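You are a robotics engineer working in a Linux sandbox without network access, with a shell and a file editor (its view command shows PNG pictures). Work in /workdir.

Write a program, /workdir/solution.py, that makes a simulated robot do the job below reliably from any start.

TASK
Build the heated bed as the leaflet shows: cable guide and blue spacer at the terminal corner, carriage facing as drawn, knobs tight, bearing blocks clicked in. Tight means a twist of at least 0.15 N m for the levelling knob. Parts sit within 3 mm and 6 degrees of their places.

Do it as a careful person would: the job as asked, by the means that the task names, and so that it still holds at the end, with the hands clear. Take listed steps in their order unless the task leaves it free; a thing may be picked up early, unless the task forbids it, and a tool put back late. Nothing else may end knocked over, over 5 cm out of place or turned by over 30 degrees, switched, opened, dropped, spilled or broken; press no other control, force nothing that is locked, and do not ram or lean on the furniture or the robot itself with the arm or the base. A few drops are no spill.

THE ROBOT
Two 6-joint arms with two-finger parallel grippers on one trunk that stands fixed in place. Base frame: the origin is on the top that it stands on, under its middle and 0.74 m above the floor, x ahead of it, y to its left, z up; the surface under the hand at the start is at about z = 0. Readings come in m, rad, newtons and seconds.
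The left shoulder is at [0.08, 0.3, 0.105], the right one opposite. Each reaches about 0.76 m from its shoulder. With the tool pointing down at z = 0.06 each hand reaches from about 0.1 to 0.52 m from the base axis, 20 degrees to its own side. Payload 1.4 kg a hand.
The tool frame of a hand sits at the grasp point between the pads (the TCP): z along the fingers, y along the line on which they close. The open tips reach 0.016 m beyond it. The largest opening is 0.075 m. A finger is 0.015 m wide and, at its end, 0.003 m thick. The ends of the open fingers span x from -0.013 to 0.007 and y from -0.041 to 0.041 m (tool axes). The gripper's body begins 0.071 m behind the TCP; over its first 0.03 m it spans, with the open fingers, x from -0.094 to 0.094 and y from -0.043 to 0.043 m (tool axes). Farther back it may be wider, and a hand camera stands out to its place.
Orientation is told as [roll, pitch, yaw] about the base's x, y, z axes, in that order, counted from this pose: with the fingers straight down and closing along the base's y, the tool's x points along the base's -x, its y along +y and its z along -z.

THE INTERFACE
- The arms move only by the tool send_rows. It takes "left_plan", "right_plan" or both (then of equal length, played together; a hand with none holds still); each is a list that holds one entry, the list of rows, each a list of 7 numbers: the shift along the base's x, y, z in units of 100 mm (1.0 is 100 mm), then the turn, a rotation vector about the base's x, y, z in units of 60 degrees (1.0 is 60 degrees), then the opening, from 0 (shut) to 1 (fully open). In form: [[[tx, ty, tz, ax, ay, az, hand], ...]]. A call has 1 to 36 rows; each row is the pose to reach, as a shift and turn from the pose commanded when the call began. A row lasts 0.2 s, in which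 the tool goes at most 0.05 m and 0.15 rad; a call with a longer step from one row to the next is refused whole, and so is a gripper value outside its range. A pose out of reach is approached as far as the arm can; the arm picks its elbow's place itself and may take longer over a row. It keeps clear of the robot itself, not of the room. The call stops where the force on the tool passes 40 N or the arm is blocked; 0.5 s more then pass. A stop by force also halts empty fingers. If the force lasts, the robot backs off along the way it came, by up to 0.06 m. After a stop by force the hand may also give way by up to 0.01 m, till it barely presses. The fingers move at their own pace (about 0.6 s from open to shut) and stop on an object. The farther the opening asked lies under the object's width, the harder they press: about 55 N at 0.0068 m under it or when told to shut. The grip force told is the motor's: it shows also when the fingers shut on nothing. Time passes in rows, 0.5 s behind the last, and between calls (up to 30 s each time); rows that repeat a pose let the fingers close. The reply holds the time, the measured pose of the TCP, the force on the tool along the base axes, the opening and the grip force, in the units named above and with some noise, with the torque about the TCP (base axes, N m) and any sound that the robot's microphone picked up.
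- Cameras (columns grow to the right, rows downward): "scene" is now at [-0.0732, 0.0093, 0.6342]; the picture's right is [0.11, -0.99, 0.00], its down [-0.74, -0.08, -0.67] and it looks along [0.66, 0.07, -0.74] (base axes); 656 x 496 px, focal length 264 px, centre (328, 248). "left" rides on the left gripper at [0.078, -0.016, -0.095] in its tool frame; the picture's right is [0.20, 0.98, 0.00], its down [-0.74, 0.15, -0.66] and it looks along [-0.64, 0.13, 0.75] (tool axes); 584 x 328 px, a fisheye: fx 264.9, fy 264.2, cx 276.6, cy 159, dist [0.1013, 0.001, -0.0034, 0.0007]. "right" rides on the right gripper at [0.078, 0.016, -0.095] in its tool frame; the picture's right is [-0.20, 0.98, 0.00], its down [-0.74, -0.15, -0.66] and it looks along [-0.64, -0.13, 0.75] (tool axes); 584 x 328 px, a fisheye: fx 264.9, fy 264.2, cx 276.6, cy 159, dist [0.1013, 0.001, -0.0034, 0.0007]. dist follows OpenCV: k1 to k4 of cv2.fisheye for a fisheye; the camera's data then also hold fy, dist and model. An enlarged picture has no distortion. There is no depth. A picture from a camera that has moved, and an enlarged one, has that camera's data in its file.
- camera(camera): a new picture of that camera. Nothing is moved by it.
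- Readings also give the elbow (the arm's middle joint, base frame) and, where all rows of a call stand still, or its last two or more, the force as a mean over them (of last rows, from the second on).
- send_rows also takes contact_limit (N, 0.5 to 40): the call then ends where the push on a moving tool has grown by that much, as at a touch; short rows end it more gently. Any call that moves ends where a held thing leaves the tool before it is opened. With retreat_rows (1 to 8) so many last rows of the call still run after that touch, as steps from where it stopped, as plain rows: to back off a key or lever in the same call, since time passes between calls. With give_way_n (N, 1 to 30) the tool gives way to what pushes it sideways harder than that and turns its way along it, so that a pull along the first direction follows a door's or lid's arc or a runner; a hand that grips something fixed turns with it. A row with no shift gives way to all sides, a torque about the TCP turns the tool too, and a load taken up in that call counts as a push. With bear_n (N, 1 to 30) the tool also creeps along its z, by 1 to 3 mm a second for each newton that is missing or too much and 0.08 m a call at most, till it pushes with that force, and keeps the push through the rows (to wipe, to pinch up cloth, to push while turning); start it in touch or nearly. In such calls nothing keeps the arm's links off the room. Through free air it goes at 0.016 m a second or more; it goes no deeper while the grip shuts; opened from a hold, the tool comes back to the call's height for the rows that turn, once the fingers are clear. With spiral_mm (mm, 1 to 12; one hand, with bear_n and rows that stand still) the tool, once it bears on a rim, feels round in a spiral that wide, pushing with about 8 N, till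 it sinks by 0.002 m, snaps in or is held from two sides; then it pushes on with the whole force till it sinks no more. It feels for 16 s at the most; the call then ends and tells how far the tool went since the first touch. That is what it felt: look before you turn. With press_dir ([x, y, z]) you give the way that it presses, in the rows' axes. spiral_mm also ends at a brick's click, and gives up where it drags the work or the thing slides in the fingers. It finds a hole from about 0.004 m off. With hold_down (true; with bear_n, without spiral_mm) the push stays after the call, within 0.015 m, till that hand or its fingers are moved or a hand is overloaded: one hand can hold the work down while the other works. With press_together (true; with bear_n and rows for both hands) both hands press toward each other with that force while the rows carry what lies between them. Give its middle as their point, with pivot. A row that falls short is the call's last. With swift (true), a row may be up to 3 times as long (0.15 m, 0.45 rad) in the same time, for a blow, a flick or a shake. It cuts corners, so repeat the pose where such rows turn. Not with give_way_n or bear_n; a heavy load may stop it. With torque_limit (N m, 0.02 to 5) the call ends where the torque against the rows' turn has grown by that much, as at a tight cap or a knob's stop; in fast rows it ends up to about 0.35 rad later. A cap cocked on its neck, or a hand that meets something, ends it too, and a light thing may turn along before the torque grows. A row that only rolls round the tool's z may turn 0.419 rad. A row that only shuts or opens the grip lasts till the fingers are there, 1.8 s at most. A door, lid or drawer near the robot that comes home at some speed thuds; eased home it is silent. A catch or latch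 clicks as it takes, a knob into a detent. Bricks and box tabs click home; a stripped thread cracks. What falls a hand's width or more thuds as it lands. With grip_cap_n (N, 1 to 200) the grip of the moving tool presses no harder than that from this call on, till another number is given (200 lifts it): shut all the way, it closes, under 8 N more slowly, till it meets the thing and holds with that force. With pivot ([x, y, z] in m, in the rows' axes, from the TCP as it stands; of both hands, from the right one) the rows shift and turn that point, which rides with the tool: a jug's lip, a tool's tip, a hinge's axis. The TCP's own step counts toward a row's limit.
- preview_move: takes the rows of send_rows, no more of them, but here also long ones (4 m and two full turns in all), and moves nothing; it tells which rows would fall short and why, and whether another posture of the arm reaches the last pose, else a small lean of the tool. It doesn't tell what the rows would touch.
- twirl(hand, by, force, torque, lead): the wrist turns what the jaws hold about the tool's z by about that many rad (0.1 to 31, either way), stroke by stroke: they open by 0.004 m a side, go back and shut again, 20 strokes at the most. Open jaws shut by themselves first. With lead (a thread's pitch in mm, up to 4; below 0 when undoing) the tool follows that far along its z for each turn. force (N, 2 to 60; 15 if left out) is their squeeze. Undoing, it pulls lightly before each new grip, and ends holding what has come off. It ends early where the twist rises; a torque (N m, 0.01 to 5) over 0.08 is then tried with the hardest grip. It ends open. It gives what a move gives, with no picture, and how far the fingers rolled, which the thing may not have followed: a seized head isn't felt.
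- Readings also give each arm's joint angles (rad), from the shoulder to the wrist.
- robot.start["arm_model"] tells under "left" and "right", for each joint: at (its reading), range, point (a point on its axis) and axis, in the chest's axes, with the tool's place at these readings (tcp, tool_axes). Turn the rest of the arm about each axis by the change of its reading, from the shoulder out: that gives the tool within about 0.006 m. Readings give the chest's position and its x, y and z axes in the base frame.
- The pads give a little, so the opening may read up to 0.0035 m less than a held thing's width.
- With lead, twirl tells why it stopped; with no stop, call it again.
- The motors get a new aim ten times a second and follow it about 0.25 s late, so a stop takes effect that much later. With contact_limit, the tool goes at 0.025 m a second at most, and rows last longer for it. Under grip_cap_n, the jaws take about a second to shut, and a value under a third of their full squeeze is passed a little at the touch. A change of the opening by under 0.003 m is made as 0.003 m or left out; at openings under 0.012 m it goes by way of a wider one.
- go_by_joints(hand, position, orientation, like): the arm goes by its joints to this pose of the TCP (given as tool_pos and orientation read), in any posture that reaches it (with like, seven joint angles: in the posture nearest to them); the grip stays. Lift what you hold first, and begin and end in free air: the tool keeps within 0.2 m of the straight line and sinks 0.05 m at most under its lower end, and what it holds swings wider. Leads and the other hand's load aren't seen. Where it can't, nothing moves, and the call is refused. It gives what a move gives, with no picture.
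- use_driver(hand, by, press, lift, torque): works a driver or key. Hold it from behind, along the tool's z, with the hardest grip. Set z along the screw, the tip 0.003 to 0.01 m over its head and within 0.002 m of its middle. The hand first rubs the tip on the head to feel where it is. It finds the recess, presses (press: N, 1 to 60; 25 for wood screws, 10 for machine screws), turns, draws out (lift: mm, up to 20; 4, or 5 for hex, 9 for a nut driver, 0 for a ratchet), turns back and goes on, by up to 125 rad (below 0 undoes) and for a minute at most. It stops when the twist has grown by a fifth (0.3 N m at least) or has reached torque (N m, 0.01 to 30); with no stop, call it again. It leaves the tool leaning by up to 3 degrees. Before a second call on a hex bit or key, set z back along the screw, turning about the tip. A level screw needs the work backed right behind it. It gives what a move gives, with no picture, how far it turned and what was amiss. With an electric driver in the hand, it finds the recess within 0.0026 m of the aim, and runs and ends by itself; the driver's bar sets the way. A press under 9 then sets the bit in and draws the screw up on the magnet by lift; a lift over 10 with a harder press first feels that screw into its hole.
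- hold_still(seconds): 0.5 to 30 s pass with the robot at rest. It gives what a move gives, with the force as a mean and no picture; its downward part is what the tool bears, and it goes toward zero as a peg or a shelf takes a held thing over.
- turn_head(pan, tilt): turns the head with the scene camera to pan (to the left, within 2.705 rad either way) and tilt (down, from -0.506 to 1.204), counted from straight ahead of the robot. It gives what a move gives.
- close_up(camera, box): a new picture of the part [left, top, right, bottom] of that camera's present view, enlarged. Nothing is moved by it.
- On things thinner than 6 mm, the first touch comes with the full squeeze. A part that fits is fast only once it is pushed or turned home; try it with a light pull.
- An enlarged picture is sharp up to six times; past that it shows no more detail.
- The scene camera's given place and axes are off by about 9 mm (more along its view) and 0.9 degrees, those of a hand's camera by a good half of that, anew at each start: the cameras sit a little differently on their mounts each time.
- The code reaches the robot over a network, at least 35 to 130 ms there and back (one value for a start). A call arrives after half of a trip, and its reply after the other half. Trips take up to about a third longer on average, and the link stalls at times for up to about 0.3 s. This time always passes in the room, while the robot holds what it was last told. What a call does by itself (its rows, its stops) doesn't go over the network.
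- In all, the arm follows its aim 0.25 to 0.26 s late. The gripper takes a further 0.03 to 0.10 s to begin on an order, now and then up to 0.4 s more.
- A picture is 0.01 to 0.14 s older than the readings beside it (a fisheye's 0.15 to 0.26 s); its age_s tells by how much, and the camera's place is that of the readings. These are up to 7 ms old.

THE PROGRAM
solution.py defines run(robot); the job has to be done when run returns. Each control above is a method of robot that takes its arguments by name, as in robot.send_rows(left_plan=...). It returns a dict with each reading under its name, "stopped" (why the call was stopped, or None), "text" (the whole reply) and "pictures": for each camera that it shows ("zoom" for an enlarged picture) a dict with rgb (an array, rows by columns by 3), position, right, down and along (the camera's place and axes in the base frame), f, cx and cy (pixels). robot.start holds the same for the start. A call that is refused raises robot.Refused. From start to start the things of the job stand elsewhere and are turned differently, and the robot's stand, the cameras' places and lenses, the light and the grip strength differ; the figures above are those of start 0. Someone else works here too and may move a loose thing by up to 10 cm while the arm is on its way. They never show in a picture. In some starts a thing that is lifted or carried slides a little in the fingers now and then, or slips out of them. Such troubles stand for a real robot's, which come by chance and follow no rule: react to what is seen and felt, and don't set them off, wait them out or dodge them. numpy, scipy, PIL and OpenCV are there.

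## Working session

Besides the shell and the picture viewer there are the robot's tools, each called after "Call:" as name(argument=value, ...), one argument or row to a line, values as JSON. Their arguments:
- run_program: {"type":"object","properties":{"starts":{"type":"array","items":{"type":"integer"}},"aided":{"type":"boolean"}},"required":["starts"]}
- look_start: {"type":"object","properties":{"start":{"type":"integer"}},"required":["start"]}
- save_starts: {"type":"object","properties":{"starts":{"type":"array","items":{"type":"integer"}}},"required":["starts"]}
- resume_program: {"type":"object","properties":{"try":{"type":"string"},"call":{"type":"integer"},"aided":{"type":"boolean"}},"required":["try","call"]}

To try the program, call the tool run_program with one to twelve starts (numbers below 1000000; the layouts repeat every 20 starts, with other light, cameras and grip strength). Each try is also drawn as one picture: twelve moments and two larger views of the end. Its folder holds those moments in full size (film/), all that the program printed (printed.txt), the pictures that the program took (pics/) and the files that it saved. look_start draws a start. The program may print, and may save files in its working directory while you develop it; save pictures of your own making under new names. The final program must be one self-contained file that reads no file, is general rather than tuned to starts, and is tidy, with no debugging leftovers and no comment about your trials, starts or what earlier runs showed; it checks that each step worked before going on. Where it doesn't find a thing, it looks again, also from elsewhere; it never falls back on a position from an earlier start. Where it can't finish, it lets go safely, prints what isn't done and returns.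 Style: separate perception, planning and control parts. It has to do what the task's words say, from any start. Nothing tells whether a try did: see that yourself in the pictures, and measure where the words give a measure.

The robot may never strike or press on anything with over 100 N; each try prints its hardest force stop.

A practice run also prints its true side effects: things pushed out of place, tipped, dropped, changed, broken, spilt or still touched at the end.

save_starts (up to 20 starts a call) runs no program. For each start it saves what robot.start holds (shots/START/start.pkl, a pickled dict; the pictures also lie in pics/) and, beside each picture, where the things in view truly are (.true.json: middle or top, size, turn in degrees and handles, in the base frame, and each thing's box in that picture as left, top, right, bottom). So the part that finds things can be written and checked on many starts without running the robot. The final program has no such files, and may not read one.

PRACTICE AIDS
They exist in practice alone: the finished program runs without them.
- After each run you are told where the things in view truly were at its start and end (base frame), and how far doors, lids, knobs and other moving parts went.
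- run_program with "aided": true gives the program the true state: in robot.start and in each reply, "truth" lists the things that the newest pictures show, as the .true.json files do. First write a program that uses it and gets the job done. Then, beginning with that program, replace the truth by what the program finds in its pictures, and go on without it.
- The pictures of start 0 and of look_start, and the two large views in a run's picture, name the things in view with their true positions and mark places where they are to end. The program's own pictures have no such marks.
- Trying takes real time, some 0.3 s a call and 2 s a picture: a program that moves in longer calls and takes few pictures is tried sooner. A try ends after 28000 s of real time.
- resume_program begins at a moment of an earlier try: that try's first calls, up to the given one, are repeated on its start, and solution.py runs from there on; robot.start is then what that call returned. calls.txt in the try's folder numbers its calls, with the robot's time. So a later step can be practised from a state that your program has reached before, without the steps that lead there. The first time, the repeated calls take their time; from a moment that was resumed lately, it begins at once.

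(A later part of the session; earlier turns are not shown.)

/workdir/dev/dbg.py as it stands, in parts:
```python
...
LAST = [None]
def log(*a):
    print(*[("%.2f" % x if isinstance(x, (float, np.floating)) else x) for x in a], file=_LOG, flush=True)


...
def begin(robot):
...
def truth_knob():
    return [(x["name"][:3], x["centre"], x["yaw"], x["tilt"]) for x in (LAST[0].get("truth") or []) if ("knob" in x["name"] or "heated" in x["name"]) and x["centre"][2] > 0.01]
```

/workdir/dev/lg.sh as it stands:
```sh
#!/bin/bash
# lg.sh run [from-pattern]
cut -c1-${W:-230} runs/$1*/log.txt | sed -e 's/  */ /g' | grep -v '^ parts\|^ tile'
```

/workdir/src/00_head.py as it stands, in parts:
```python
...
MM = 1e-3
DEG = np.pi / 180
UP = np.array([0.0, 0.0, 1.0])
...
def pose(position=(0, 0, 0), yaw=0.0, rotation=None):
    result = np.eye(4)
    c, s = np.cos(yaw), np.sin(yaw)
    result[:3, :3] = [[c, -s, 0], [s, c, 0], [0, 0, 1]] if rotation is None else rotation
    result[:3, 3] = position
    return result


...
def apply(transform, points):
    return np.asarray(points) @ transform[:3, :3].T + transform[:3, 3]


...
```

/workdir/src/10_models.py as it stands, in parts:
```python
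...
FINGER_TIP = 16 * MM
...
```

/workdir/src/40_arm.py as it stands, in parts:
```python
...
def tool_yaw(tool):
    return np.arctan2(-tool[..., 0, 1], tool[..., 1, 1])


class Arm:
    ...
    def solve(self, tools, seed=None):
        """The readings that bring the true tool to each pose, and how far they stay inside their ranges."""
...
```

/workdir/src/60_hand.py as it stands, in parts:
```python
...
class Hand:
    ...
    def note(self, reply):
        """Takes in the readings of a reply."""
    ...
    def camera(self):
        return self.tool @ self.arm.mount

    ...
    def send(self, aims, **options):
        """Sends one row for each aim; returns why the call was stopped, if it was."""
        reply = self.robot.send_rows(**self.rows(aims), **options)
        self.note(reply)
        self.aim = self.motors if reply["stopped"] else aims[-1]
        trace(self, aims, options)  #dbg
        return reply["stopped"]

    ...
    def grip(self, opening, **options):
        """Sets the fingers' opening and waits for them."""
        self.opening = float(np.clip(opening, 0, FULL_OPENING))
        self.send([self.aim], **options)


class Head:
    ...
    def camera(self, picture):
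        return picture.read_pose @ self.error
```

```bash
cd /workdir && W=220 bash dev/lg.sh 030 | grep -v '^ \.\|^ fit\|in tool' | cut -c1-200;  W=220 bash dev/lg.sh 030 | tail -42
```

```text
 preview [186.7 -187.2 13.0 | 105.0 165.0] every row is in reach
leg blue spacer left 0 15.00 [190.6 -188.0 0.0 | 0.0 0.0] [440.5 129.5 8.0 | -8.1 0.0] 0.86 -0.29
TROUBLE blue spacer the blue spacer can't be made out
 preview [206.2 -270.6 12.9 | 105.0 152.0] every row is in reach
leg blue spacer left 0 28.00 [212.0 -276.6 0.0 | 0.0 0.0] [440.5 129.5 8.0 | -8.1 0.0] 0.36 -0.57
 preview [205.0 -266.4 12.9 | 105.0 152.0] every row is in reach
CHECKPOINT held blue spacer calls 112 time 109.20 real 54
 centred False [ 0.61 0.33 -26.4 ]
 down [-0.65 -0.07 0.72 0.02 -0.08 0.08]
 seat blue spacer [-0.63 -0.57 0.23 0.35 -0.54 0. ]
CHECKPOINT blue spacer calls 145 time 134.30 real 78
 preview [216.3 -145.4 14.2 | 105.0 172.0] every row is in reach
leg orange spacer 3 left 0 8.00 [219.6 -144.3 0.0 | 0.0 0.0] [271.7 154.2 4.0 | -38.1 0.0] 0.94 0.30
 preview [215.4 -144.6 14.2 | 105.0 172.0] every row is in reach
CHECKPOINT held orange spacer 3 calls 161 time 147.60 real 89
 centred True [ -0.12 -0.2 -32.52]
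 down [-0.72 -0.02 0.59 0.07 0.09 0.04]
 seat orange spacer 3 [-0.5 0.49 0.91 0.04 -0.52 0. ]
CHECKPOINT orange spacer 3 calls 188 time 165.90 real 109
leg orange spacer 1 right 0 15.00 [314.5 -224.8 -0.0 | 0.0 0.0] [415.9 -37.3 4.0 | 37.0 0.0] 0.86 0.24
CHECKPOINT held orange spacer 1 calls 202 time 184.10 real 121
 centred True [ 0.03 0.1 -31.98]
 down [-1.45 -1.26 0.46 -0.13 0.18 -0.07]
 seat orange spacer 1 [ 0.52 0.09 -0.2 1.06 0.57 -0. ]
CHECKPOINT orange spacer 1 calls 238 time 208.70 real 152
 preview [238.6 -230.3 14.2 | -150.0 172.0] every row is in reach
leg orange spacer 2 right 0 8.00 [243.9 -228.0 0.0 | 0.0 0.0] [248.2 -15.5 4.0 | 51.9 0.0] 0.92 0.32
 preview [237.1 -230.4 14.2 | -150.0 172.0] every row is in reach
CHECKPOINT held orange spacer 2 calls 254 time 220.20 real 164
 centred True [ -0. 0.38 -31.15]
 down [-0.18 0.1 -0.13 -0.03 -0.04 0.29]
 seat orange spacer 2 [ 1.44 -0.29 1.16 -0.02 1.26 0. ]
CHECKPOINT orange spacer 2 calls 288 time 243.00 real 192
leg carriage left 90 8.00 [308.0 352.0 0.0 | 0.0 0.0] [343.7 58.8 22.0 | -98.1 0.0] 0.71 0.84
leg carriage left -90 8.00 [308.6 350.3 0.0 | 90.3 0.0] relay [310.0 350.0 0.0 | -150.0 0.0] 0.90 0.60
CHECKPOINT held carriage calls 310 time 266.60 real 212
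leg carriage left 90 8.00 [308.6 349.9 0.0 | -150.0 0.0] [343.7 58.8 22.0 | -98.1 0.0] 0.70 0.84
CHECKPOINT held carriage calls 330 time 288.20 real 230
 centred False [ -0.07 1.09 -13.75 0.11 1.07 -13.75 0.08 0.89 -13.76 -0.1 0.92 -13.75]
 down [-0.07 -0.13 0.38 0.05 -0.09 -0.07]
 seat carriage [ 0. 0.54 0.72 0.14 0.04 -0.18]
CHECKPOINT carriage calls 362 time 310.30 real 263
leg knob 1 left 0 15.00 [398.5 -119.7 0.0 | 0.0 0.0] [439.6 128.9 25.0 | 21.9 0.0] 0.39 0.72
CHECKPOINT held knob 1 calls 379 time 326.90 real 276
 centred True [ -0.27 0.13 -11.7 ]
 down [-0.67 0.27 -4.22 0.17 0.35 -0.05]
 seat knob 1 [ 0.03 -0.43 5.42 1.16 -0.36 0.01]
CHECKPOINT knob 1 calls 398 time 339.60 real 291
sweep left 29 172.00 3.58
stroke 0 [439.69 130.25 29.63] True [ 1.1 -0.43 -0.05 -0.16 -0.01 0.02] [('hea', [0.337, 0.079, 0.017], -98.0, 0), ('lev', [0.433, 0.152, 0.037], -128.0, 0)]
stroke 1 [437.94 131.33 29.97] True [-1.19 0.85 -1.99 0.19 0.55 0.02] [('hea', [0.336, 0.08, 0.017], -98.0, 0), ('lev', [0.432, 0.153, 0.037], 22.0, 0)]
stroke 2 [437.81 131.38 30.07] True [ 0.16 0.08 -0.51 -0. 0.17 0.2 ] [('hea', [0.336, 0.08, 0.017], -97.0, 0), ('lev', [0.431, 0.153, 0.036], 172.0, 0)]
stroke 3 [437.05 131.96 29.32] True [-1.3 0.09 -1.56 -0.03 0.39 0.17] [('hea', [0.336, 0.08, 0.017], -97.0, 0), ('lev', [0.431, 0.154, 0.036], -38.0, 0)]
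stroke 4 [436.93 131.45 28.71] True [-0.97 -0.51 0.49 -0.03 0.09 -0.18] [('hea', [0.336, 0.08, 0.017], -97.0, 0), ('lev', [0.431, 0.153, 0.035], 113.0, 0)]
stroke 5 [436.18 131.89 28.32] True [-0.67 0.02 -1.97 0.19 0.21 -0.07] [('hea', [0.336, 0.08, 0.017], -97.0, 0), ('lev', [0.431, 0.154, 0.035], -98.0, 0)]
stroke 6 [436.34 132.2 28.14] True [-0.9 0.44 -1.63 0.21 0.38 0.09] [('hea', [0.336, 0.08, 0.017], -97.0, 0), ('lev', [0.431, 0.154, 0.034], 52.0, 0)]
stroke 7 [436.72 131.78 27.34] True [ 0.44 -0.2 -1.55 0.12 -0.08 -0.19] [('hea', [0.335, 0.08, 0.017], -97.0, 0), ('lev', [0.43, 0.154, 0.034], -157.0, 0)]
stroke 8 [436.15 132.31 26.97] True [-1.52 -0.24 -1.71 -0.05 0.67 0.24] [('hea', [0.335, 0.08, 0.017], -97.0, 0), ('lev', [0.43, 0.154, 0.033], -7.0, 0)]
stroke 9 [436.09 132.84 26.37] True [-0.14 0.15 -1.82 -0.08 0.11 -0.06] [('hea', [0.335, 0.081, 0.017], -97.0, 0), ('lev', [0.43, 0.155, 0.033], 143.0, 0)]
stroke 10 [435.27 132.94 25.89] True [ 0.07 -0.14 -0.01 0. 0.03 0.14] [('hea', [0.335, 0.081, 0.017], -97.0, 0), ('lev', [0.429, 0.155, 0.033], -67.0, 0)]
CHECKPOINT knob stop calls 486 time 525.50 real 545
 .454 t450.3 l n1 lag[-0.3 0.6 -0.7 0.8 -0.3 0.2] at[437. 130. 51.] y82.4 F[-3.8 0.7 -0.9] w54.5/0 Tz-0.04 
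stroke 6 [436.34 132.2 28.14] True [-0.9 0.44 -1.63 0.21 0.38 0.09] [('hea', [0.336, 0.08, 0.017], -97.0, 0), ('lev', [0.431, 0.154, 0.034], 52.0, 0)]
 .455 t451.3 l n1 lag[-0.4 0.6 -0.7 0.9 -0.4 -0.1] at[437.2 130. 50.9] y82.6 F[-7. 2.3 0.4] w38.5/26 Tz-0.06 {'grip_cap_n': 200} 
 .456 t461.1 l n30 lag[-0.2 -0.7 0.1 -0.1 0.3 -1.1] at[440.6 135.4 51.2] y-127.0 F[ 4.8 -3.2 1.6] w38.5/26 Tz0.10 {'torque_limit': 0.17} 
 .457 t462.5 l n1 lag[-0.3 -0.9 0.2 -0.3 0.3 -1.1] at[439.9 134.9 50.9] y-127.1 F[-1.5 0.8 -0.9] w54.5/0 Tz-0.03 
 .458 t465.3 l n11 lag[-0.3 -0.8 0.1 0.7 0.5 0.3] at[436.8 129.8 51.6] y81.9 F[ 5.2 -1.4 -0.8] w54.5/0 Tz-0.06 {'swift': True} 
 fit knob ['d125'] [436.3 132.2 28.1 | 0.0 0.0] -> [436.7 131.8 27.3 | -7.4 0.7] 0.98 216 [0.02 0.06 0.06]
 fit knob ['d126'] [436.3 132.2 28.1 | 10.0 0.0] -> [436.7 131.8 27.4 | 22.6 0.7] 0.97 216 [0.03 0.06 0.06]
 fit knob ['d127'] [436.3 132.2 28.1 | 20.0 0.0] -> [436.7 131.8 27.4 | 22.6 0.7] 0.97 216 [0.03 0.06 0.06]
 .462 t466.6 l n1 lag[ 0.2 0.7 -0.8 0.9 -0.2 0.5] at[437.4 129.7 51.4] y82.2 F[1. 0.1 0.3] w54.5/0 Tz-0.06 
 .463 t467.4 l n1 lag[0.3 0.7 0.2 0.5 0.6 0.2] at[436.1 130.3 50.1] y82.7 F[-4.2 1.3 -0.4] w54.5/0 Tz-0.05 
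stroke 7 [436.72 131.78 27.34] True [ 0.44 -0.2 -1.55 0.12 -0.08 -0.19] [('hea', [0.335, 0.08, 0.017], -97.0, 0), ('lev', [0.43, 0.154, 0.034], -157.0, 0)]
 .464 t468.4 l n1 lag[0.2 0.8 0.1 0.9 0.4 0.2] at[436.7 130.3 49.9] y82.6 F[0.3 0.6 2.4] w38.5/26 Tz-0.04 {'grip_cap_n': 200} 
 .465 t479.4 l n30 lag[-0.3 -1. 0.5 -0.5 0.4 -1.3] at[439.6 135.3 50.5] y-126.7 F[ 1.9 -1.8 0.6] w38.5/26 Tz0.09 {'torque_limit': 0.17} 
 .466 t480.4 l n1 lag[-0.3 -1. 0.5 -0.6 0.3 -0.8] at[439.9 135.1 50.5] y-127.2 F[ 1.4 -0.1 0. ] w53.5/0 Tz0.04 
 .467 t483.1 l n11 lag[-0.3 -1. 0.1 1. 0.3 0. ] at[438.1 129.6 50. ] y82.1 F[ 3.8 -0.7 0.9] w53.5/0 Tz-0.03 {'swift': True} 
 fit knob ['d128'] [436.7 131.8 27.3 | 0.0 0.0] -> [436.2 132.3 26.9 | -7.2 0.6] 0.98 215 [0.02 0.06 0.06]
 fit knob ['d129'] [436.7 131.8 27.3 | 10.0 0.0] -> [436.1 132.3 27.0 | 22.7 0.6] 0.98 215 [0.03 0.06 0.06]
 fit knob ['d130'] [436.7 131.8 27.3 | 20.0 0.0] -> [436.1 132.3 27.0 | 22.7 0.6] 0.98 216 [0.03 0.06 0.06]
stroke 8 [436.15 132.31 26.97] True [-1.52 -0.24 -1.71 -0.05 0.67 0.24] [('hea', [0.335, 0.08, 0.017], -97.0, 0), ('lev', [0.43, 0.154, 0.033], -7.0, 0)]
 .470 t484.6 l n1 lag[-0.3 -1. 0.2 0.7 0.3 -0. ] at[437.9 130.7 49.9] y82.3 F[ 3.3 -0.7 -0.7] w38.5/26 Tz-0.08 {'grip_cap_n': 200} 
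 .471 t495.6 l n30 lag[-0.4 -0.9 0.3 -0.3 0.1 -0.9] at[439.4 135.7 49.5] y-127.3 F[ 1. -1.9 0. ] w38.5/26 Tz0.08 {'torque_limit': 0.17} 
 .472 t496.5 l n1 lag[-0.4 -0.9 0.2 -0.1 0.1 -0.9] at[439.1 135.7 49.6] y-127.3 F[ 2.9 -1.8 -0.2] w54.5/0 Tz0.07 
 .473 t499.3 l n11 lag[-0.2 -0.9 0.2 1. 0.5 0.5] at[436.8 130.9 49.9] y81.9 F[ 4.3 -1.1 0.8] w54.5/0 Tz-0.05 {'swift': True} 
 fit knob ['d131'] [436.1 132.3 27.0 | 0.0 0.0] -> [436.1 132.9 26.4 | -7.1 0.6] 0.99 218 [0.02 0.06 0.06]
 fit knob ['d132'] [436.1 132.3 27.0 | 10.0 0.0] -> [436.1 132.9 26.4 | 22.9 0.6] 0.99 219 [0.03 0.06 0.06]
 fit knob ['d133'] [436.1 132.3 27.0 | 20.0 0.0] -> [436.1 132.8 26.4 | 22.9 0.6] 0.99 220 [0.03 0.06 0.06]
 .476 t500.5 l n1 lag[ 0.1 0.4 -0.4 0.8 -0.5 0.2] at[436. 131. 49.4] y82.6 F[-0.7 1.1 -0.7] w54.5/0 Tz-0.02 
stroke 9 [436.09 132.84 26.37] True [-0.14 0.15 -1.82 -0.08 0.11 -0.06] [('hea', [0.335, 0.081, 0.017], -97.0, 0), ('lev', [0.43, 0.155, 0.033], 143.0, 0)]
 .477 t501.5 l n1 lag[ 0.1 0.5 -0.4 0.9 -0.5 0.2] at[436.1 131. 49.6] y82.6 F[-4. 3.4 -0.1] w38.5/26 Tz-0.07 {'grip_cap_n': 200} 
 .478 t512.5 l n30 lag[-0.2 -1. 0.6 -0.5 0.3 -0.7] at[439.5 136.3 49.6] y-127.0 F[ 1.7 -0.6 0.8] w38.5/26 Tz0.07 {'torque_limit': 0.17} 
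 .479 t513.4 l n1 lag[-0.2 -1.1 0.7 -0.6 0.3 -0.8] at[439.6 136.2 49.7] y-127.0 F[ 3. -1.6 0.3] w53.5/0 Tz0.06 
 .480 t516.2 l n11 lag[-0.2 -0.7 -0.1 0.6 0.7 0.2] at[433.6 131.5 50. ] y82.5 F[-1.2 0.5 -1.3] w53.5/0 Tz-0.07 {'swift': True} 
 fit knob ['d134'] [436.1 132.8 26.4 | 0.0 0.0] -> [435.3 132.9 25.9 | -7.1 0.7] 0.99 219 [0.02 0.06 0.07]
 fit knob ['d135'] [436.1 132.8 26.4 | 10.0 0.0] -> [435.3 132.9 25.9 | 22.9 0.7] 0.99 221 [0.03 0.06 0.07]
 fit knob ['d136'] [436.1 132.8 26.4 | 20.0 0.0] -> [435.3 132.9 25.9 | 22.9 0.7] 0.99 221 [0.03 0.06 0.07]
 .483 t517.4 l n1 lag[ 0.2 0.7 -0.6 -0.3 0.5 0. ] at[436.8 131.4 49.5] y82.6 F[-3.3 2.2 -0.5] w53.5/0 Tz0.01 
 .484 t518.2 l n1 lag[ 0.2 0.6 -0. 0.5 -0.4 -0.4] at[435. 131.4 47.1] y82.4 F[ 0.8 0.5 -0.3] w53.5/0 Tz0.01 
stroke 10 [435.27 132.94 25.89] True [ 0.07 -0.14 -0.01 0. 0.03 0.14] [('hea', [0.335, 0.081, 0.017], -97.0, 0), ('lev', [0.429, 0.155, 0.033], -67.0, 0)]
 .485 t519.4 l n1 lag[ 0.1 0.4 0.2 0.6 -0.5 -0.3] at[435.5 130.6 46.9] y82.2 F[-2.1 2.1 0.4] w38.6/26 Tz-0.01 {'grip_cap_n': 200} 
 .486 t525.5 l n29 lag[0. 0. 0. 0. 0. 0.] at[434.8 133.2 47.6] y-4.3 F[ 1. -1.1 -1.1] w38.6/26 Tz-0.14 {'torque_limit': 0.17} stopped in row 14 (left hand): the torque grew by the amount asked; the commanded pose is 
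CHECKPOINT knob stop calls 486 time 525.50 real 545
```

View /workdir/runs/030_start0/film.png

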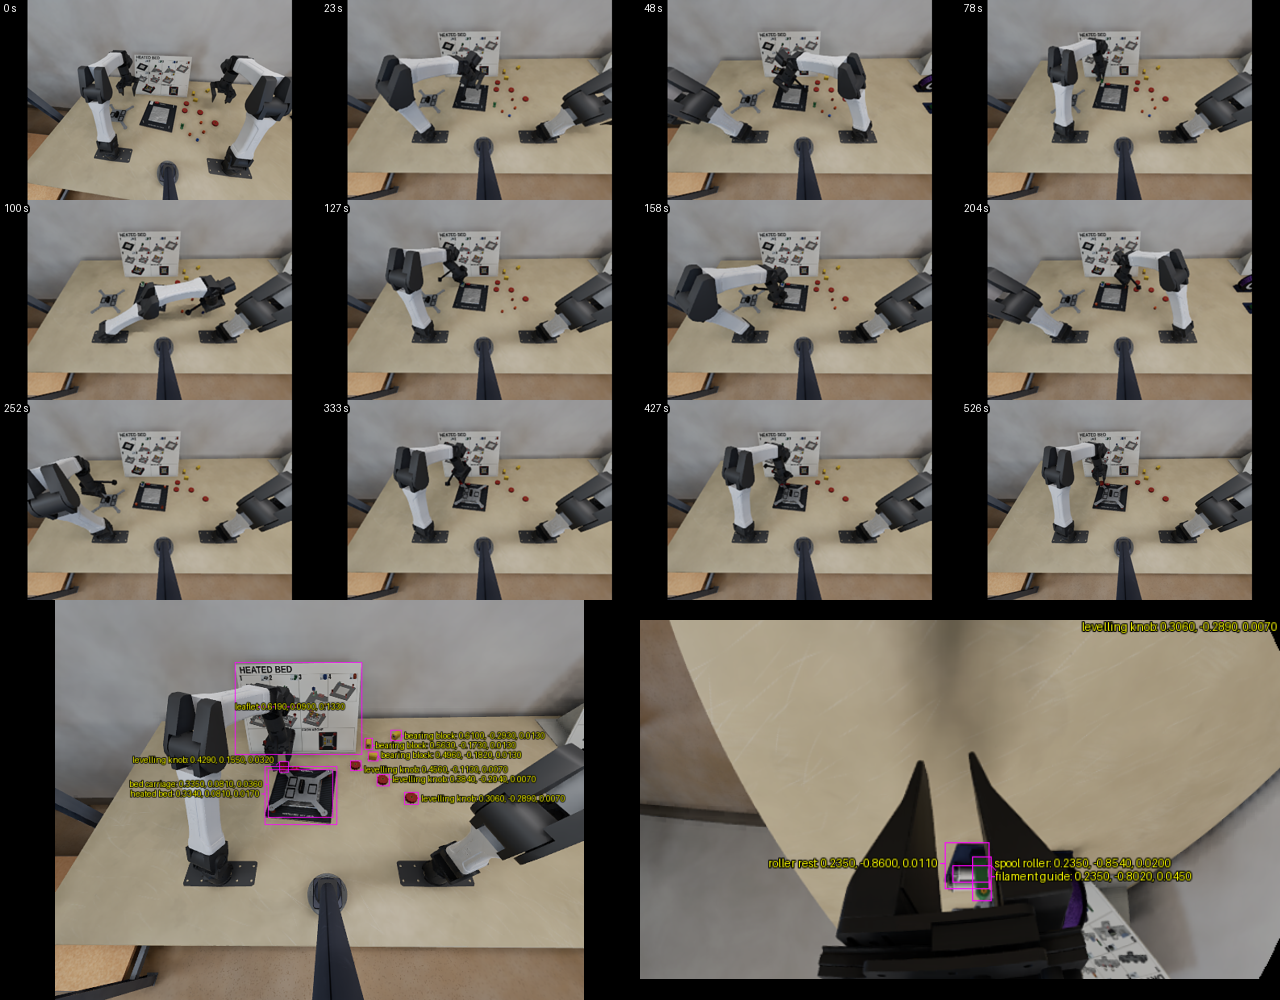

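```bash
cd /workdir && cat > dev/x13.py <<'EOF'


def run(robot):
    job = begin(robot)
    hand = job.hands[1]
    log(LAST[0]["text"])
    log({k: v for k, v in LAST[0].items() if k not in ("text", "pictures", "truth")})
    centre = apply(hand.tool, FINGER_TIP * UP)
    start = hand.tool
    def rep(tag):
        hand.note(job.robot.hold_still(seconds=0.6))
        job.robot.camera(camera="scene")
        log(tag, "yaw %.1f lag %s Tz %.3f" % (tool_yaw(hand.tool) / DEG, ((hand.aim - hand.motors) / DEG).round(2), hand.twist), hand.force, truth_knob())
    rep("start")
    for k in range(1, 16):
        goal = pose(centre) @ pose(yaw=-3 * k * DEG) @ pose(-centre) @ start
        hand.send(list(hand.arm.solve(goal, hand.joints)[0]))
        rep(k)
    hand.grip(54 * MM)
    rep("open")
EOF
python3 dev/build.py dev/x13.py runs/030_start0/ck_knob_stop.pkl
```

```text
resume at call 486 of runs/030_start0
2000 lines
```

Call:
resume_program(
  try="030_start0",
  call=486,
  aided=true,
)

```text
start 0: the program crashed; ended at 530 s after 4 calls; force stops 0; side effects: hb wheel2 is still touched; picture: runs/031_start0/film.png
truly, at the start (base frame, m): heated bed middle [0.337, 0.079, 0.017], turned -98.0 degrees; cable guide middle [0.261, -0.076, 0.009], turned -102.0 degrees; short spacer middle [0.184, -0.162, 0.007], turned -26.0 degrees; tall spacer middle [0.236, -0.205, 0.009], turned 34.0 degrees; tall spacer middle [0.212, -0.121, 0.009], turned -67.0 degrees; tall spacer middle [0.301, -0.198, 0.009], turned 10.0 degrees; bed carriage middle [0.301, 0.373, 0.014], turned 91.0 degrees; levelling knob middle [0.306, -0.289, 0.007], turned -72.0 degrees; levelling knob middle [0.456, -0.113, 0.007], turned -100.0 degrees; levelling knob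 middle [0.389, -0.098, 0.007], turned -151.0 degrees; levelling knob middle [0.384, -0.204, 0.007], turned 29.0 degrees; bearing block middle [0.496, -0.182, 0.013], turned 165.0 degrees; bearing block middle [0.563, -0.173, 0.013], turned 79.0 degrees; bearing block middle [0.61, -0.293, 0.013], turned 43.0 degrees; leaflet middle [0.619, 0.09, 0.133], turned -90.0 degrees
truly, at the end (base frame, m): heated bed middle [0.334, 0.081, 0.017], turned -97.0 degrees; cable guide middle [0.438, 0.154, 0.012], turned -98.0 degrees; bed carriage middle [0.335, 0.081, 0.036], turned -97.0 degrees; levelling knob middle [0.306, -0.289, 0.007], turned -72.0 degrees; levelling knob middle [0.456, -0.113, 0.007], turned -100.0 degrees; levelling knob middle [0.429, 0.155, 0.032], turned -148.0 degrees; levelling knob middle [0.384, -0.204, 0.007], turned 29.0 degrees; bearing block middle [0.496, -0.182, 0.013], turned 165.0 degrees; bearing block middle [0.563, -0.173, 0.013], turned 79.0 degrees; bearing block middle [0.61, -0.293, 0.013], turned 43.0 degrees; leaflet middle [0.619, 0.09, 0.133], turned -90.0 degrees; filament guide middle [0.235, -0.802, 0.045], turned -90.0 degrees; spool roller middle [0.235, -0.854, 0.02], turned 0.0 degrees; roller rest middle [0.235, -0.86, 0.011], turned -90.0 degrees
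Traceback (most recent call last):
  File "solution.py", line 1994, in run
    hand.send(list(hand.arm.solve(goal, hand.joints)[0]))
    ~~~~~~~~~^^^^^^^^^^^^^^^^^^^^^^^^^^^^^^^^^^^^^^^^^^^^
  File "solution.py", line 1301, in send
    reply = self.robot.send_rows(**self.rows(aims), **options)
  File "solution.py", line 1892, in g
    r = f(**kw)
Refused: row 1 steps farther than a row can; nothing moved
```

```bash
cd /workdir && cat runs/031*/log.txt | cut -c1-900; tail -5 runs/031*/calls.txt | cut -c1-400
```

```text
time: 528.2
left_tool_pos: [0.4273, 0.1536, 0.0513]
left_orientation: [0.0, -0.148, -0.221]
left_contact_force: [0.2, 1.2, 0.4]
left_mean force: [-0.17, 0.49, -0.18]
left_ft_torque: [-0.05, 0.0, -0.06]
left_gripper_width: 0.0377
left_finger_force: 21.7
left_joint angles: [0.372, 0.532, 0.0, 1.426, 1.037, 1.593, 0.148]
left_elbow: [0.2041, 0.244, 0.3319]
right_tool_pos: [0.1394, -0.4596, 0.1474]
right_orientation: [-0.026, -0.089, -1.188]
right_contact_force: [-1.0, 0.9, -0.2]
right_mean force: [-0.12, 0.1, -0.07]
right_ft_torque: [0.01, -0.02, 0.02]
right_gripper_width: 0.0221
right_finger_force: 0.0
right_joint angles: [-1.1, -0.265, 0.0, 1.955, 1.367, 1.606, 0.089]
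right_elbow: [0.038, -0.2559, 0.3599]
chest position: [-0.0, 0.0001, 0.1048]
chest axes: [[1.0, 0.0, 0.0], [0.0, 1.0, 0.0], [0.0, 0.0, 1.0]]
head pan, tilt: [0.0, 1.0]
{'stopped': None, 'time': 528.2, 'left_tool_pos': [0.4273, 0.1536, 0.0513], 'left_orientation': [0.0, -0.148, -0.221], 'left_contact_force': [0.2, 1.2, 0.4], 'left_mean force': [-0.17, 0.49, -0.18], 'left_ft_torque': [-0.05, 0.0, -0.06], 'left_gripper_width': 0.0377, 'left_finger_force': 21.7, 'left_joint angles': [0.372, 0.532, 0.0, 1.426, 1.037, 1.593, 0.148], 'left_elbow': [0.2041, 0.244, 0.3319], 'right_tool_pos': [0.1394, -0.4596, 0.1474], 'right_orientation': [-0.026, -0.089, -1.188], 'right_contact_force': [-1.0, 0.9, -0.2], 'right_mean force': [-0.12, 0.1, -0.07], 'right_ft_torque': [0.01, -0.02, 0.02], 'right_gripper_width': 0.0221, 'right_finger_force': 0.0, 'right_joint angles': [-1.1, -0.265, 0.0, 1.955, 1.367, 1.606, 0.089], 'right_elbow': [0.038, -0.2559, 0.3599], 'chest position': [-0.0, 0.0001, 0.1048], 'chest axes': [[1.0, 0.0, 0.0], [0.0, 1.0, 0.0], [0.0, 0.0, 1.0]], 'h
start yaw -13.1 lag [-0.3   0.04  0.04  0.23  1.33  8.38] Tz -0.040 [-0.1 -0.1  0.3] [('hea', [0.334, 0.081, 0.017], -97.0, 0), ('lev', [0.429, 0.155, 0.032], -148.0, 0)]
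485 521.6 s send_rows
486 527.1 s send_rows
487 528.2 s hold_still
488 529.4 s hold_still
489 529.4 s camera
```

```bash
cd /workdir && cat > dev/x13.py <<'EOF'


def run(robot):
    job = begin(robot)
    hand = job.hands[1]
    hand.aim = hand.motors
    def rep(tag):
        hand.note(job.robot.hold_still(seconds=0.6))
        job.robot.camera(camera="scene")
        log(tag, "yaw %.1f lag %s Tz %.3f" % (tool_yaw(hand.tool) / DEG, ((hand.aim - hand.motors) / DEG).round(2), hand.twist), hand.force, truth_knob())
    rep("start")
    hand.grip(0)
    rep("shut")
    centre = apply(hand.tool, FINGER_TIP * UP)
    start = hand.tool
    for k in range(1, 22):
        goal = pose(centre) @ pose(yaw=-2 * k * DEG) @ pose(-centre) @ start
        hand.send(list(hand.arm.solve(goal, hand.joints)[0]))
        rep(k)
    hand.grip(54 * MM)
    rep("open")
EOF
python3 dev/build.py dev/x13.py runs/030_start0/ck_knob_stop.pkl
```

```text
resume at call 486 of runs/030_start0
2001 lines
```

Call:
resume_program(
  try="030_start0",
  call=486,
  aided=true,
)

```text
start 0: the program ran to its end; ended at 575 s after 72 calls; force stops 0; side effects: none; picture: runs/032_start0/film.png
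truly, at the start (base frame, m): heated bed middle [0.337, 0.079, 0.017], turned -98.0 degrees; cable guide middle [0.261, -0.076, 0.009], turned -102.0 degrees; short spacer middle [0.184, -0.162, 0.007], turned -26.0 degrees; tall spacer middle [0.236, -0.205, 0.009], turned 34.0 degrees; tall spacer middle [0.212, -0.121, 0.009], turned -67.0 degrees; tall spacer middle [0.301, -0.198, 0.009], turned 10.0 degrees; bed carriage middle [0.301, 0.373, 0.014], turned 91.0 degrees; levelling knob middle [0.306, -0.289, 0.007], turned -72.0 degrees; levelling knob middle [0.456, -0.113, 0.007], turned -100.0 degrees; levelling knob middle [0.389, -0.098, 0.007], turned -151.0 degrees; levelling knob middle [0.384, -0.204, 0.007], turned 29.0 degrees; bearing block middle [0.496, -0.182, 0.013], turned 165.0 degrees; bearing block middle [0.563, -0.173, 0.013], turned 79.0 degrees; bearing block middle [0.61, -0.293, 0.013], turned 43.0 degrees; leaflet middle [0.619, 0.09, 0.133], turned -90.0 degrees
truly, at the end (base frame, m): heated bed middle [0.335, 0.081, 0.017], turned -97.0 degrees; cable guide middle [0.438, 0.154, 0.012], turned -98.0 degrees; tall spacer middle [0.261, 0.176, 0.013], turned -112.0 degrees; bed carriage middle [0.335, 0.081, 0.036], turned -97.0 degrees; levelling knob middle [0.306, -0.289, 0.007], turned -72.0 degrees; levelling knob middle [0.456, -0.113, 0.007], turned -100.0 degrees; levelling knob middle [0.429, 0.155, 0.032], turned 175.0 degrees; levelling knob middle [0.384, -0.204, 0.007], turned 29.0 degrees; bearing block middle [0.496, -0.182, 0.013], turned 165.0 degrees; bearing block middle [0.563, -0.173, 0.013], turned 79.0 degrees; bearing block middle [0.61, -0.293, 0.013], turned 43.0 degrees; leaflet middle [0.619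, 0.09, 0.133], turned -90.0 degrees; filament guide middle [0.235, -0.802, 0.045], turned -90.0 degrees; spool roller middle [0.235, -0.854, 0.02], turned 0.0 degrees; roller rest middle [0.235, -0.86, 0.011], turned -90.0 degrees
```

```bash
cd /workdir && W=260 bash dev/lg.sh 032 | sed -e "s/ at\[.*w\([0-9.]*\/[0-9]*\)/ w\1/"
```

```text
start yaw -13.1 lag [0. 0. 0. 0. 0. 0.] Tz -0.040 [-0.1 -0.1 0.3] [('hea', [0.334, 0.081, 0.017], -97.0, 0), ('lev', [0.429, 0.155, 0.032], -148.0, 0)]
 .490 t530.2 l n1 lag[-0. -0. 0. -0. -0.1 -0. ] w37.2/54 Tz-0.07 
shut yaw -13.2 lag [-0.05 -0.02 0.03 -0.03 -0.12 -0.04] Tz -0.050 [-1.3 0.9 -0.7] [('hea', [0.334, 0.081, 0.017], -97.0, 0), ('lev', [0.429, 0.155, 0.032], -148.0, 0)]
 .493 t532.2 l n1 lag[-0. 0. -0.1 0.1 -0.1 -1.5] w37.2/53 Tz0.09 
1 yaw -13.4 lag [-0.01 0.02 -0.03 0.05 -0.09 -1.5 ] Tz 0.090 [-0.7 0.5 -0.1] [('hea', [0.334, 0.081, 0.017], -97.0, 0), ('lev', [0.429, 0.155, 0.032], -148.0, 0)]
 .496 t534.1 l n1 lag[ 0. -0. 0. -0. -0.2 -2.1] w37.2/53 Tz0.18 
2 yaw -14.8 lag [ 0.02 0.05 -0.07 0.07 -0.15 -2.03] Tz 0.160 [ 0.5 -0.5 -0.4] [('hea', [0.334, 0.081, 0.017], -97.0, 0), ('lev', [0.429, 0.155, 0.032], -150.0, 0)]
 .499 t536.1 l n1 lag[-0. -0. 0. -0. -0.2 -2.3] w37.2/54 Tz0.20 
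3 yaw -16.6 lag [-0. 0.03 -0.04 0.07 -0.16 -2.21] Tz 0.180 [-0.8 -0.3 0.2] [('hea', [0.334, 0.081, 0.017], -97.0, 0), ('lev', [0.429, 0.155, 0.032], -151.0, 0)]
 .502 t538.1 l n1 lag[ 0.1 -0. 0. 0. -0.2 -2.6] w37.2/53 Tz0.27 
4 yaw -18.3 lag [ 0.07 -0.02 0.03 0. -0.17 -2.43] Tz 0.180 [-2.1 -1.1 0.1] [('hea', [0.334, 0.081, 0.017], -97.0, 0), ('lev', [0.429, 0.155, 0.032], -153.0, 0)]
 .505 t540.1 l n1 lag[ 0. -0. 0. 0. -0.2 -2.5] w37.2/53 Tz0.21 
5 yaw -20.4 lag [ 0.06 -0.02 0.05 -0. -0.15 -2.37] Tz 0.200 [ 0.2 -0.8 0.8] [('hea', [0.334, 0.081, 0.017], -97.0, 0), ('lev', [0.429, 0.155, 0.032], -155.0, 0)]
 .508 t542.1 l n1 lag[ 0.1 -0. 0. 0. -0.2 -2.7] w37.2/53 Tz0.24 
6 yaw -22.2 lag [ 0.06 -0.01 0.02 0.02 -0.15 -2.54] Tz 0.240 [-0.3 -0.7 -0.5] [('hea', [0.334, 0.081, 0.017], -97.0, 0), ('lev', [0.429, 0.155, 0.032], -157.0, 0)]
 .511 t544.1 l n1 lag[ 0.1 -0. 0. 0. -0.2 -2.7] w37.2/53 Tz0.23 
7 yaw -24.2 lag [ 0.02 -0.01 0.02 0.04 -0.26 -2.64] Tz 0.240 [-0.2 -1.2 0.2] [('hea', [0.334, 0.081, 0.017], -97.0, 0), ('lev', [0.429, 0.155, 0.032], -159.0, 0)]
 .514 t546.1 l n1 lag[ 0.1 -0. 0. 0.1 -0.2 -2.8] w37.2/53 Tz0.30 
8 yaw -26.2 lag [ 0.07 -0.06 0.12 -0. -0.12 -2.59] Tz 0.290 [ 0.4 -1.5 0.6] [('hea', [0.334, 0.081, 0.017], -97.0, 0), ('lev', [0.429, 0.155, 0.032], -161.0, 0)]
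 .517 t548.1 l n1 lag[ 0. -0.1 0. 0.1 -0.2 -3.2] w37.2/53 Tz0.31 
9 yaw -27.8 lag [ 0.01 -0.06 0.07 0.08 -0.27 -2.99] Tz 0.360 [ 2. -1.1 0.6] [('hea', [0.334, 0.081, 0.017], -97.0, 0), ('lev', [0.429, 0.155, 0.032], -163.0, 0)]
 .520 t550.1 l n1 lag[ 0. -0.1 0.1 0.1 -0.1 -3.1] w37.2/53 Tz0.31 
10 yaw -29.9 lag [ 0.05 -0.08 0.08 0.09 -0.13 -2.94] Tz 0.280 [0.2 0.3 0.3] [('hea', [0.334, 0.081, 0.017], -97.0, 0), ('lev', [0.429, 0.155, 0.032], -165.0, 0)]
 .523 t552.0 l n1 lag[ 0.1 -0.1 0.2 0. -0.2 -3.2] w37.2/54 Tz0.40 
11 yaw -31.7 lag [ 0.09 -0.13 0.18 0. -0.13 -3.01] Tz 0.330 [ 0.3 -1.3 0.6] [('hea', [0.334, 0.081, 0.017], -97.0, 0), ('lev', [0.429, 0.155, 0.032], -167.0, 0)]
 .526 t554.1 l n1 lag[ 0.1 -0.1 0.1 0.1 -0.2 -3.4] w37.2/52 Tz0.38 
12 yaw -33.6 lag [ 0.1 -0.08 0.11 0.1 -0.12 -3.18] Tz 0.360 [-0.6 -1.3 -0.2] [('hea', [0.335, 0.081, 0.017], -97.0, 0), ('lev', [0.429, 0.155, 0.032], -168.0, 0)]
 .529 t556.1 l n1 lag[ 0.1 -0.1 0.1 0.1 -0.2 -3.6] w37.2/53 Tz0.36 
13 yaw -35.3 lag [ 0.11 -0.14 0.19 0.04 -0.14 -3.38] Tz 0.360 [ 0.8 -1.3 0.2] [('hea', [0.335, 0.081, 0.017], -97.0, 0), ('lev', [0.429, 0.155, 0.032], -170.0, 0)]
 .532 t558.1 l n1 lag[ 0.2 -0.1 0.1 0.1 -0.1 -3.6] w37.2/53 Tz0.49 
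14 yaw -37.4 lag [ 0.1 -0.18 0.22 0.06 -0.12 -3.4 ] Tz 0.350 [ 0.4 -1.6 1.5] [('hea', [0.335, 0.081, 0.017], -97.0, 0), ('lev', [0.429, 0.155, 0.032], -172.0, 0)]
 .535 t560.1 l n1 lag[ 0. -0.2 0.2 0.1 -0.3 -3.8] w37.2/53 Tz0.45 
15 yaw -39.1 lag [ 0.03 -0.2 0.25 0.05 -0.27 -3.69] Tz 0.380 [-0.1 -0.7 -0.2] [('hea', [0.335, 0.081, 0.017], -97.0, 0), ('lev', [0.429, 0.155, 0.032], -174.0, 0)]
 .538 t562.1 l n1 lag[ 0.1 -0.2 0.1 0.2 -0.1 -3.9] w37.2/53 Tz0.42 
16 yaw -41.1 lag [ 0.11 -0.18 0.23 0.09 -0.12 -3.66] Tz 0.390 [ 0.6 -1.7 1.8] [('hea', [0.335, 0.081, 0.017], -97.0, 0), ('lev', [0.429, 0.155, 0.032], -176.0, 0)]
 .541 t564.1 l n1 lag[ 0.1 -0.2 0.3 0.1 -0.3 -4.2] w37.2/53 Tz0.48 
17 yaw -42.7 lag [ 0.06 -0.22 0.27 0.1 -0.27 -4.06] Tz 0.470 [-0.8 -1.1 -0.4] [('hea', [0.335, 0.081, 0.017], -97.0, 0), ('lev', [0.429, 0.155, 0.032], -177.0, 0)]
 .544 t566.0 l n1 lag[ 0.1 -0.2 0.3 0.1 -0.3 -4.3] w37.2/53 Tz0.53 
18 yaw -44.7 lag [ 0.05 -0.22 0.28 0.12 -0.25 -4.06] Tz 0.500 [-1.2 -0.7 0.7] [('hea', [0.335, 0.081, 0.017], -97.0, 0), ('lev', [0.429, 0.155, 0.032], -179.0, 0)]
 .547 t568.0 l n1 lag[ 0.1 -0.3 0.4 0. -0.3 -4.5] w37.2/53 Tz0.56 
19 yaw -46.5 lag [ 0.06 -0.25 0.32 0.13 -0.25 -4.28] Tz 0.500 [-0.8 -1.1 1.2] [('hea', [0.335, 0.081, 0.017], -97.0, 0), ('lev', [0.429, 0.155, 0.032], 179.0, 0)]
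 .550 t570.0 l n1 lag[ 0.1 -0.3 0.4 0.1 -0.2 -4.6] w37.2/53 Tz0.52 
20 yaw -48.4 lag [ 0.15 -0.32 0.42 0.07 -0.14 -4.36] Tz 0.530 [-1. -1.6 0.8] [('hea', [0.335, 0.081, 0.017], -97.0, 0), ('lev', [0.429, 0.155, 0.032], 177.0, 0)]
 .553 t572.0 l n1 lag[ 0.1 -0.4 0.4 0.1 -0.3 -4.7] w37.2/53 Tz0.68 
21 yaw -50.4 lag [ 0.13 -0.33 0.44 0.07 -0.12 -4.38] Tz 0.550 [ 0. -0.7 1.1] [('hea', [0.335, 0.081, 0.017], -97.0, 0), ('lev', [0.429, 0.155, 0.032], 175.0, 0)]
 .556 t574.2 l n1 lag[ 0.2 -0.3 0.2 0.2 0. -1.4] w54.2/0 Tz0.08 
open yaw -53.4 lag [ 0.11 -0.33 0.25 0.07 -0.2 -1.43] Tz 0.060 [ 2.9 -1. -0.1] [('hea', [0.335, 0.081, 0.017], -97.0, 0), ('lev', [0.429, 0.155, 0.032], 175.0, 0)]
```

```bash
cd /workdir && sed -i -e 's/for k in range(1, 22):/for k in range(1, 16):/' -e 's/-2 \* k \* DEG/-7 * k * DEG/' dev/x13.py && python3 dev/build.py dev/x13.py runs/030_start0/ck_knob_stop.pkl
```

```text
resume at call 486 of runs/030_start0
2001 lines
```

Call:
resume_program(
  try="030_start0",
  call=486,
  aided=true,
)

```text
start 0: the program ran to its end; ended at 564 s after 54 calls; force stops 0; side effects: none; picture: runs/033_start0/film.png
truly, at the start (base frame, m): heated bed middle [0.337, 0.079, 0.017], turned -98.0 degrees; cable guide middle [0.261, -0.076, 0.009], turned -102.0 degrees; short spacer middle [0.184, -0.162, 0.007], turned -26.0 degrees; tall spacer middle [0.236, -0.205, 0.009], turned 34.0 degrees; tall spacer middle [0.212, -0.121, 0.009], turned -67.0 degrees; tall spacer middle [0.301, -0.198, 0.009], turned 10.0 degrees; bed carriage middle [0.301, 0.373, 0.014], turned 91.0 degrees; levelling knob middle [0.306, -0.289, 0.007], turned -72.0 degrees; levelling knob middle [0.456, -0.113, 0.007], turned -100.0 degrees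; levelling knob middle [0.389, -0.098, 0.007], turned -151.0 degrees; levelling knob middle [0.384, -0.204, 0.007], turned 29.0 degrees; bearing block middle [0.496, -0.182, 0.013], turned 165.0 degrees; bearing block middle [0.563, -0.173, 0.013], turned 79.0 degrees; bearing block middle [0.61, -0.293, 0.013], turned 43.0 degrees; leaflet middle [0.619, 0.09, 0.133], turned -90.0 degrees
truly, at the end (base frame, m): heated bed middle [0.316, 0.122, 0.017], turned -119.0 degrees; cable guide middle [0.439, 0.151, 0.012], turned -120.0 degrees; tall spacer middle [0.283, 0.238, 0.013], turned -134.0 degrees; bed carriage middle [0.316, 0.123, 0.036], turned -119.0 degrees; levelling knob middle [0.306, -0.289, 0.007], turned -72.0 degrees; levelling knob middle [0.456, -0.113, 0.007], turned -100.0 degrees; levelling knob middle [0.431, 0.156, 0.032], turned 116.0 degrees; levelling knob middle [0.384, -0.204, 0.007], turned 29.0 degrees; bearing block middle [0.496, -0.182, 0.013], turned 165.0 degrees; bearing block middle [0.563, -0.173, 0.013], turned 79.0 degrees; bearing block middle [0.61, -0.293, 0.013], turned 43.0 degrees; leaflet middle [0.619, 0.09, 0.133], turned -90.0 degrees; filament guide middle [0.235, -0.802, 0.045], turned -90.0 degrees; spool roller middle [0.235, -0.854, 0.02], turned 0.0 degrees; roller rest middle [0.235, -0.86, 0.011], turned -90.0 degrees
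```

```bash
cd /workdir && W=260 bash dev/lg.sh 033 | sed -e "s/ at\[.*w\([0-9.]*\/[0-9]*\)/ w\1/"
```

```text
start yaw -13.1 lag [0. 0. 0. 0. 0. 0.] Tz -0.040 [-0.1 -0.1 0.3] [('hea', [0.334, 0.081, 0.017], -97.0, 0), ('lev', [0.429, 0.155, 0.032], -148.0, 0)]
 .490 t530.2 l n1 lag[-0. -0. 0. -0. -0.1 -0. ] w37.2/54 Tz-0.07 
shut yaw -13.2 lag [-0.05 -0.02 0.03 -0.03 -0.12 -0.04] Tz -0.050 [-1.3 0.9 -0.7] [('hea', [0.334, 0.081, 0.017], -97.0, 0), ('lev', [0.429, 0.155, 0.032], -148.0, 0)]
 .493 t532.1 l n1 lag[-0. 0. -0. 0.1 -0.1 -2.4] w37.2/53 Tz0.22 
1 yaw -17.6 lag [ 0.02 0.04 -0.07 0.09 -0.15 -2.22] Tz 0.180 [ 0.1 -1. 0. ] [('hea', [0.334, 0.081, 0.017], -97.0, 0), ('lev', [0.429, 0.155, 0.032], -152.0, 0)]
 .496 t534.1 l n1 lag[ 0.1 -0.1 0.1 -0.1 -0.2 -2.8] w37.2/53 Tz0.23 
2 yaw -24.1 lag [ 0.05 -0.02 0.04 0.03 -0.16 -2.72] Tz 0.250 [-0.5 -1. -0.6] [('hea', [0.334, 0.081, 0.017], -97.0, 0), ('lev', [0.429, 0.155, 0.032], -159.0, 0)]
 .499 t536.1 l n1 lag[ 0.1 -0.1 0.1 0.1 -0.3 -3.5] w37.2/53 Tz0.44 
3 yaw -30.6 lag [-0. -0.01 0.03 0.11 -0.27 -3.19] Tz 0.310 [-0.3 -1.3 -0.3] [('hea', [0.334, 0.081, 0.017], -97.0, 0), ('lev', [0.429, 0.155, 0.032], -165.0, 0)]
 .502 t538.1 l n1 lag[ 0.2 -0.1 0.2 0.1 -0.2 -3.7] w37.2/53 Tz0.52 
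4 yaw -37.4 lag [ 0.11 -0.19 0.26 -0.03 -0.14 -3.38] Tz 0.400 [-2. -1. 0.4] [('hea', [0.334, 0.081, 0.017], -97.0, 0), ('lev', [0.429, 0.155, 0.032], -172.0, 0)]
 .505 t540.1 l n1 lag[ 0. -0.3 0.4 -0. -0.3 -4.2] w37.2/53 Tz0.52 
5 yaw -43.9 lag [ 0.03 -0.3 0.41 -0.07 -0.29 -3.94] Tz 0.440 [-2.3 -0.3 -1.5] [('hea', [0.334, 0.081, 0.017], -97.0, 0), ('lev', [0.429, 0.155, 0.032], -178.0, 0)]
 .508 t542.1 l n1 lag[ 0. -0.4 0.6 -0.1 -0.4 -4.7] w37.2/52 Tz0.63 
6 yaw -50.4 lag [ 0.02 -0.42 0.61 -0.15 -0.33 -4.43] Tz 0.550 [-1.6 -1.8 -0.3] [('hea', [0.334, 0.081, 0.017], -97.0, 0), ('lev', [0.429, 0.155, 0.032], 175.0, 0)]
 .511 t544.3 l n1 lag[ 0.1 -0.4 0.5 0.1 -0.2 -5.3] w37.2/53 Tz0.78 
7 yaw -56.8 lag [ 0.09 -0.34 0.48 0.09 -0.26 -4.96] Tz 0.610 [ 0.6 -1.7 0.8] [('hea', [0.335, 0.081, 0.017], -97.0, 0), ('lev', [0.429, 0.155, 0.032], 169.0, 0)]
 .514 t546.3 l n1 lag[ 0.2 -0.2 0.3 0.4 0.1 -5.6] w37.2/53 Tz0.84 
8 yaw -63.4 lag [ 0.17 -0.33 0.48 0.24 -0.01 -5.37] Tz 0.680 [ 2.3 -2.3 2.4] [('hea', [0.334, 0.081, 0.017], -97.0, 0), ('lev', [0.429, 0.155, 0.032], 163.0, 0)]
 .517 t548.2 l n1 lag[ 0.2 -0.4 0.6 0.3 0.1 -6.4] w37.2/54 Tz0.91 
9 yaw -69.6 lag [ 0.2 -0.36 0.52 0.36 0.08 -6.06] Tz 0.820 [ 1. -1.5 0.9] [('hea', [0.334, 0.081, 0.017], -97.0, 0), ('lev', [0.429, 0.155, 0.032], 156.0, 0)]
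 .520 t550.2 l n1 lag[ 0.2 -0.4 0.7 0.4 0.1 -6.9] w37.2/54 Tz0.95 
10 yaw -76.2 lag [ 0.22 -0.5 0.77 0.33 0.17 -6.47] Tz 0.850 [ 2.6 -2.4 1.9] [('hea', [0.334, 0.082, 0.017], -98.0, 0), ('lev', [0.43, 0.155, 0.032], 150.0, 0)]
 .523 t552.2 l n1 lag[ 0.3 -0.6 0.9 0.2 0.4 -5.3] w37.2/54 Tz0.68 
11 yaw -84.5 lag [ 0.31 -0.64 0.94 0.15 0.46 -5.09] Tz 0.620 [ 4.9 -2.3 1.9] [('hea', [0.328, 0.093, 0.017], -104.0, 0), ('lev', [0.43, 0.155, 0.032], 142.0, 0)]
 .526 t554.1 l n1 lag[ 0.3 -0.6 0.9 0.5 0.4 -7.1] w37.4/54 Tz0.99 
12 yaw -89.8 lag [ 0.32 -0.58 0.84 0.55 0.41 -6.86] Tz 0.910 [ 3. -2.2 0.7] [('hea', [0.328, 0.093, 0.017], -104.0, 0), ('lev', [0.431, 0.155, 0.032], 138.0, 0)]
 .529 t556.3 l n1 lag[ 0.4 -0.6 0.8 0.5 0.5 -6.3] w37.5/55 Tz1.00 
13 yaw -97.6 lag [ 0.33 -0.51 0.7 0.58 0.4 -5.96] Tz 0.780 [ 3.1 -3. 2.5] [('hea', [0.324, 0.1, 0.017], -107.0, 0), ('lev', [0.431, 0.156, 0.032], 131.0, 0)]
 .532 t558.3 l n1 lag[ 0.3 -0.5 0.7 0.4 0.6 -5.6] w37.5/55 Tz0.78 
14 yaw -105.2 lag [ 0.27 -0.54 0.72 0.42 0.47 -5.4 ] Tz 0.700 [ 2.8 -2. 2.1] [('hea', [0.319, 0.112, 0.017], -114.0, 0), ('lev', [0.431, 0.156, 0.032], 123.0, 0)]
 .535 t560.5 l n1 lag[ 0.3 -0.6 0.9 0.3 0.5 -5.2] w37.7/55 Tz0.73 
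15 yaw -112.5 lag [ 0.25 -0.69 0.98 0.23 0.5 -5.14] Tz 0.670 [ 4. -1.3 2.2] [('hea', [0.316, 0.122, 0.017], -119.0, 0), ('lev', [0.431, 0.156, 0.032], 116.0, 0)]
 .538 t562.6 l n1 lag[ 0. -0.6 0.2 0.3 0.5 -1.7] w53.6/0 Tz0.02 
open yaw -116.2 lag [ 0. -0.61 0.2 0.28 0.51 -1.71] Tz 0.060 [2.5 0.3 0.4] [('hea', [0.316, 0.122, 0.017], -119.0, 0), ('lev', [0.431, 0.156, 0.032], 116.0, 0)]
```

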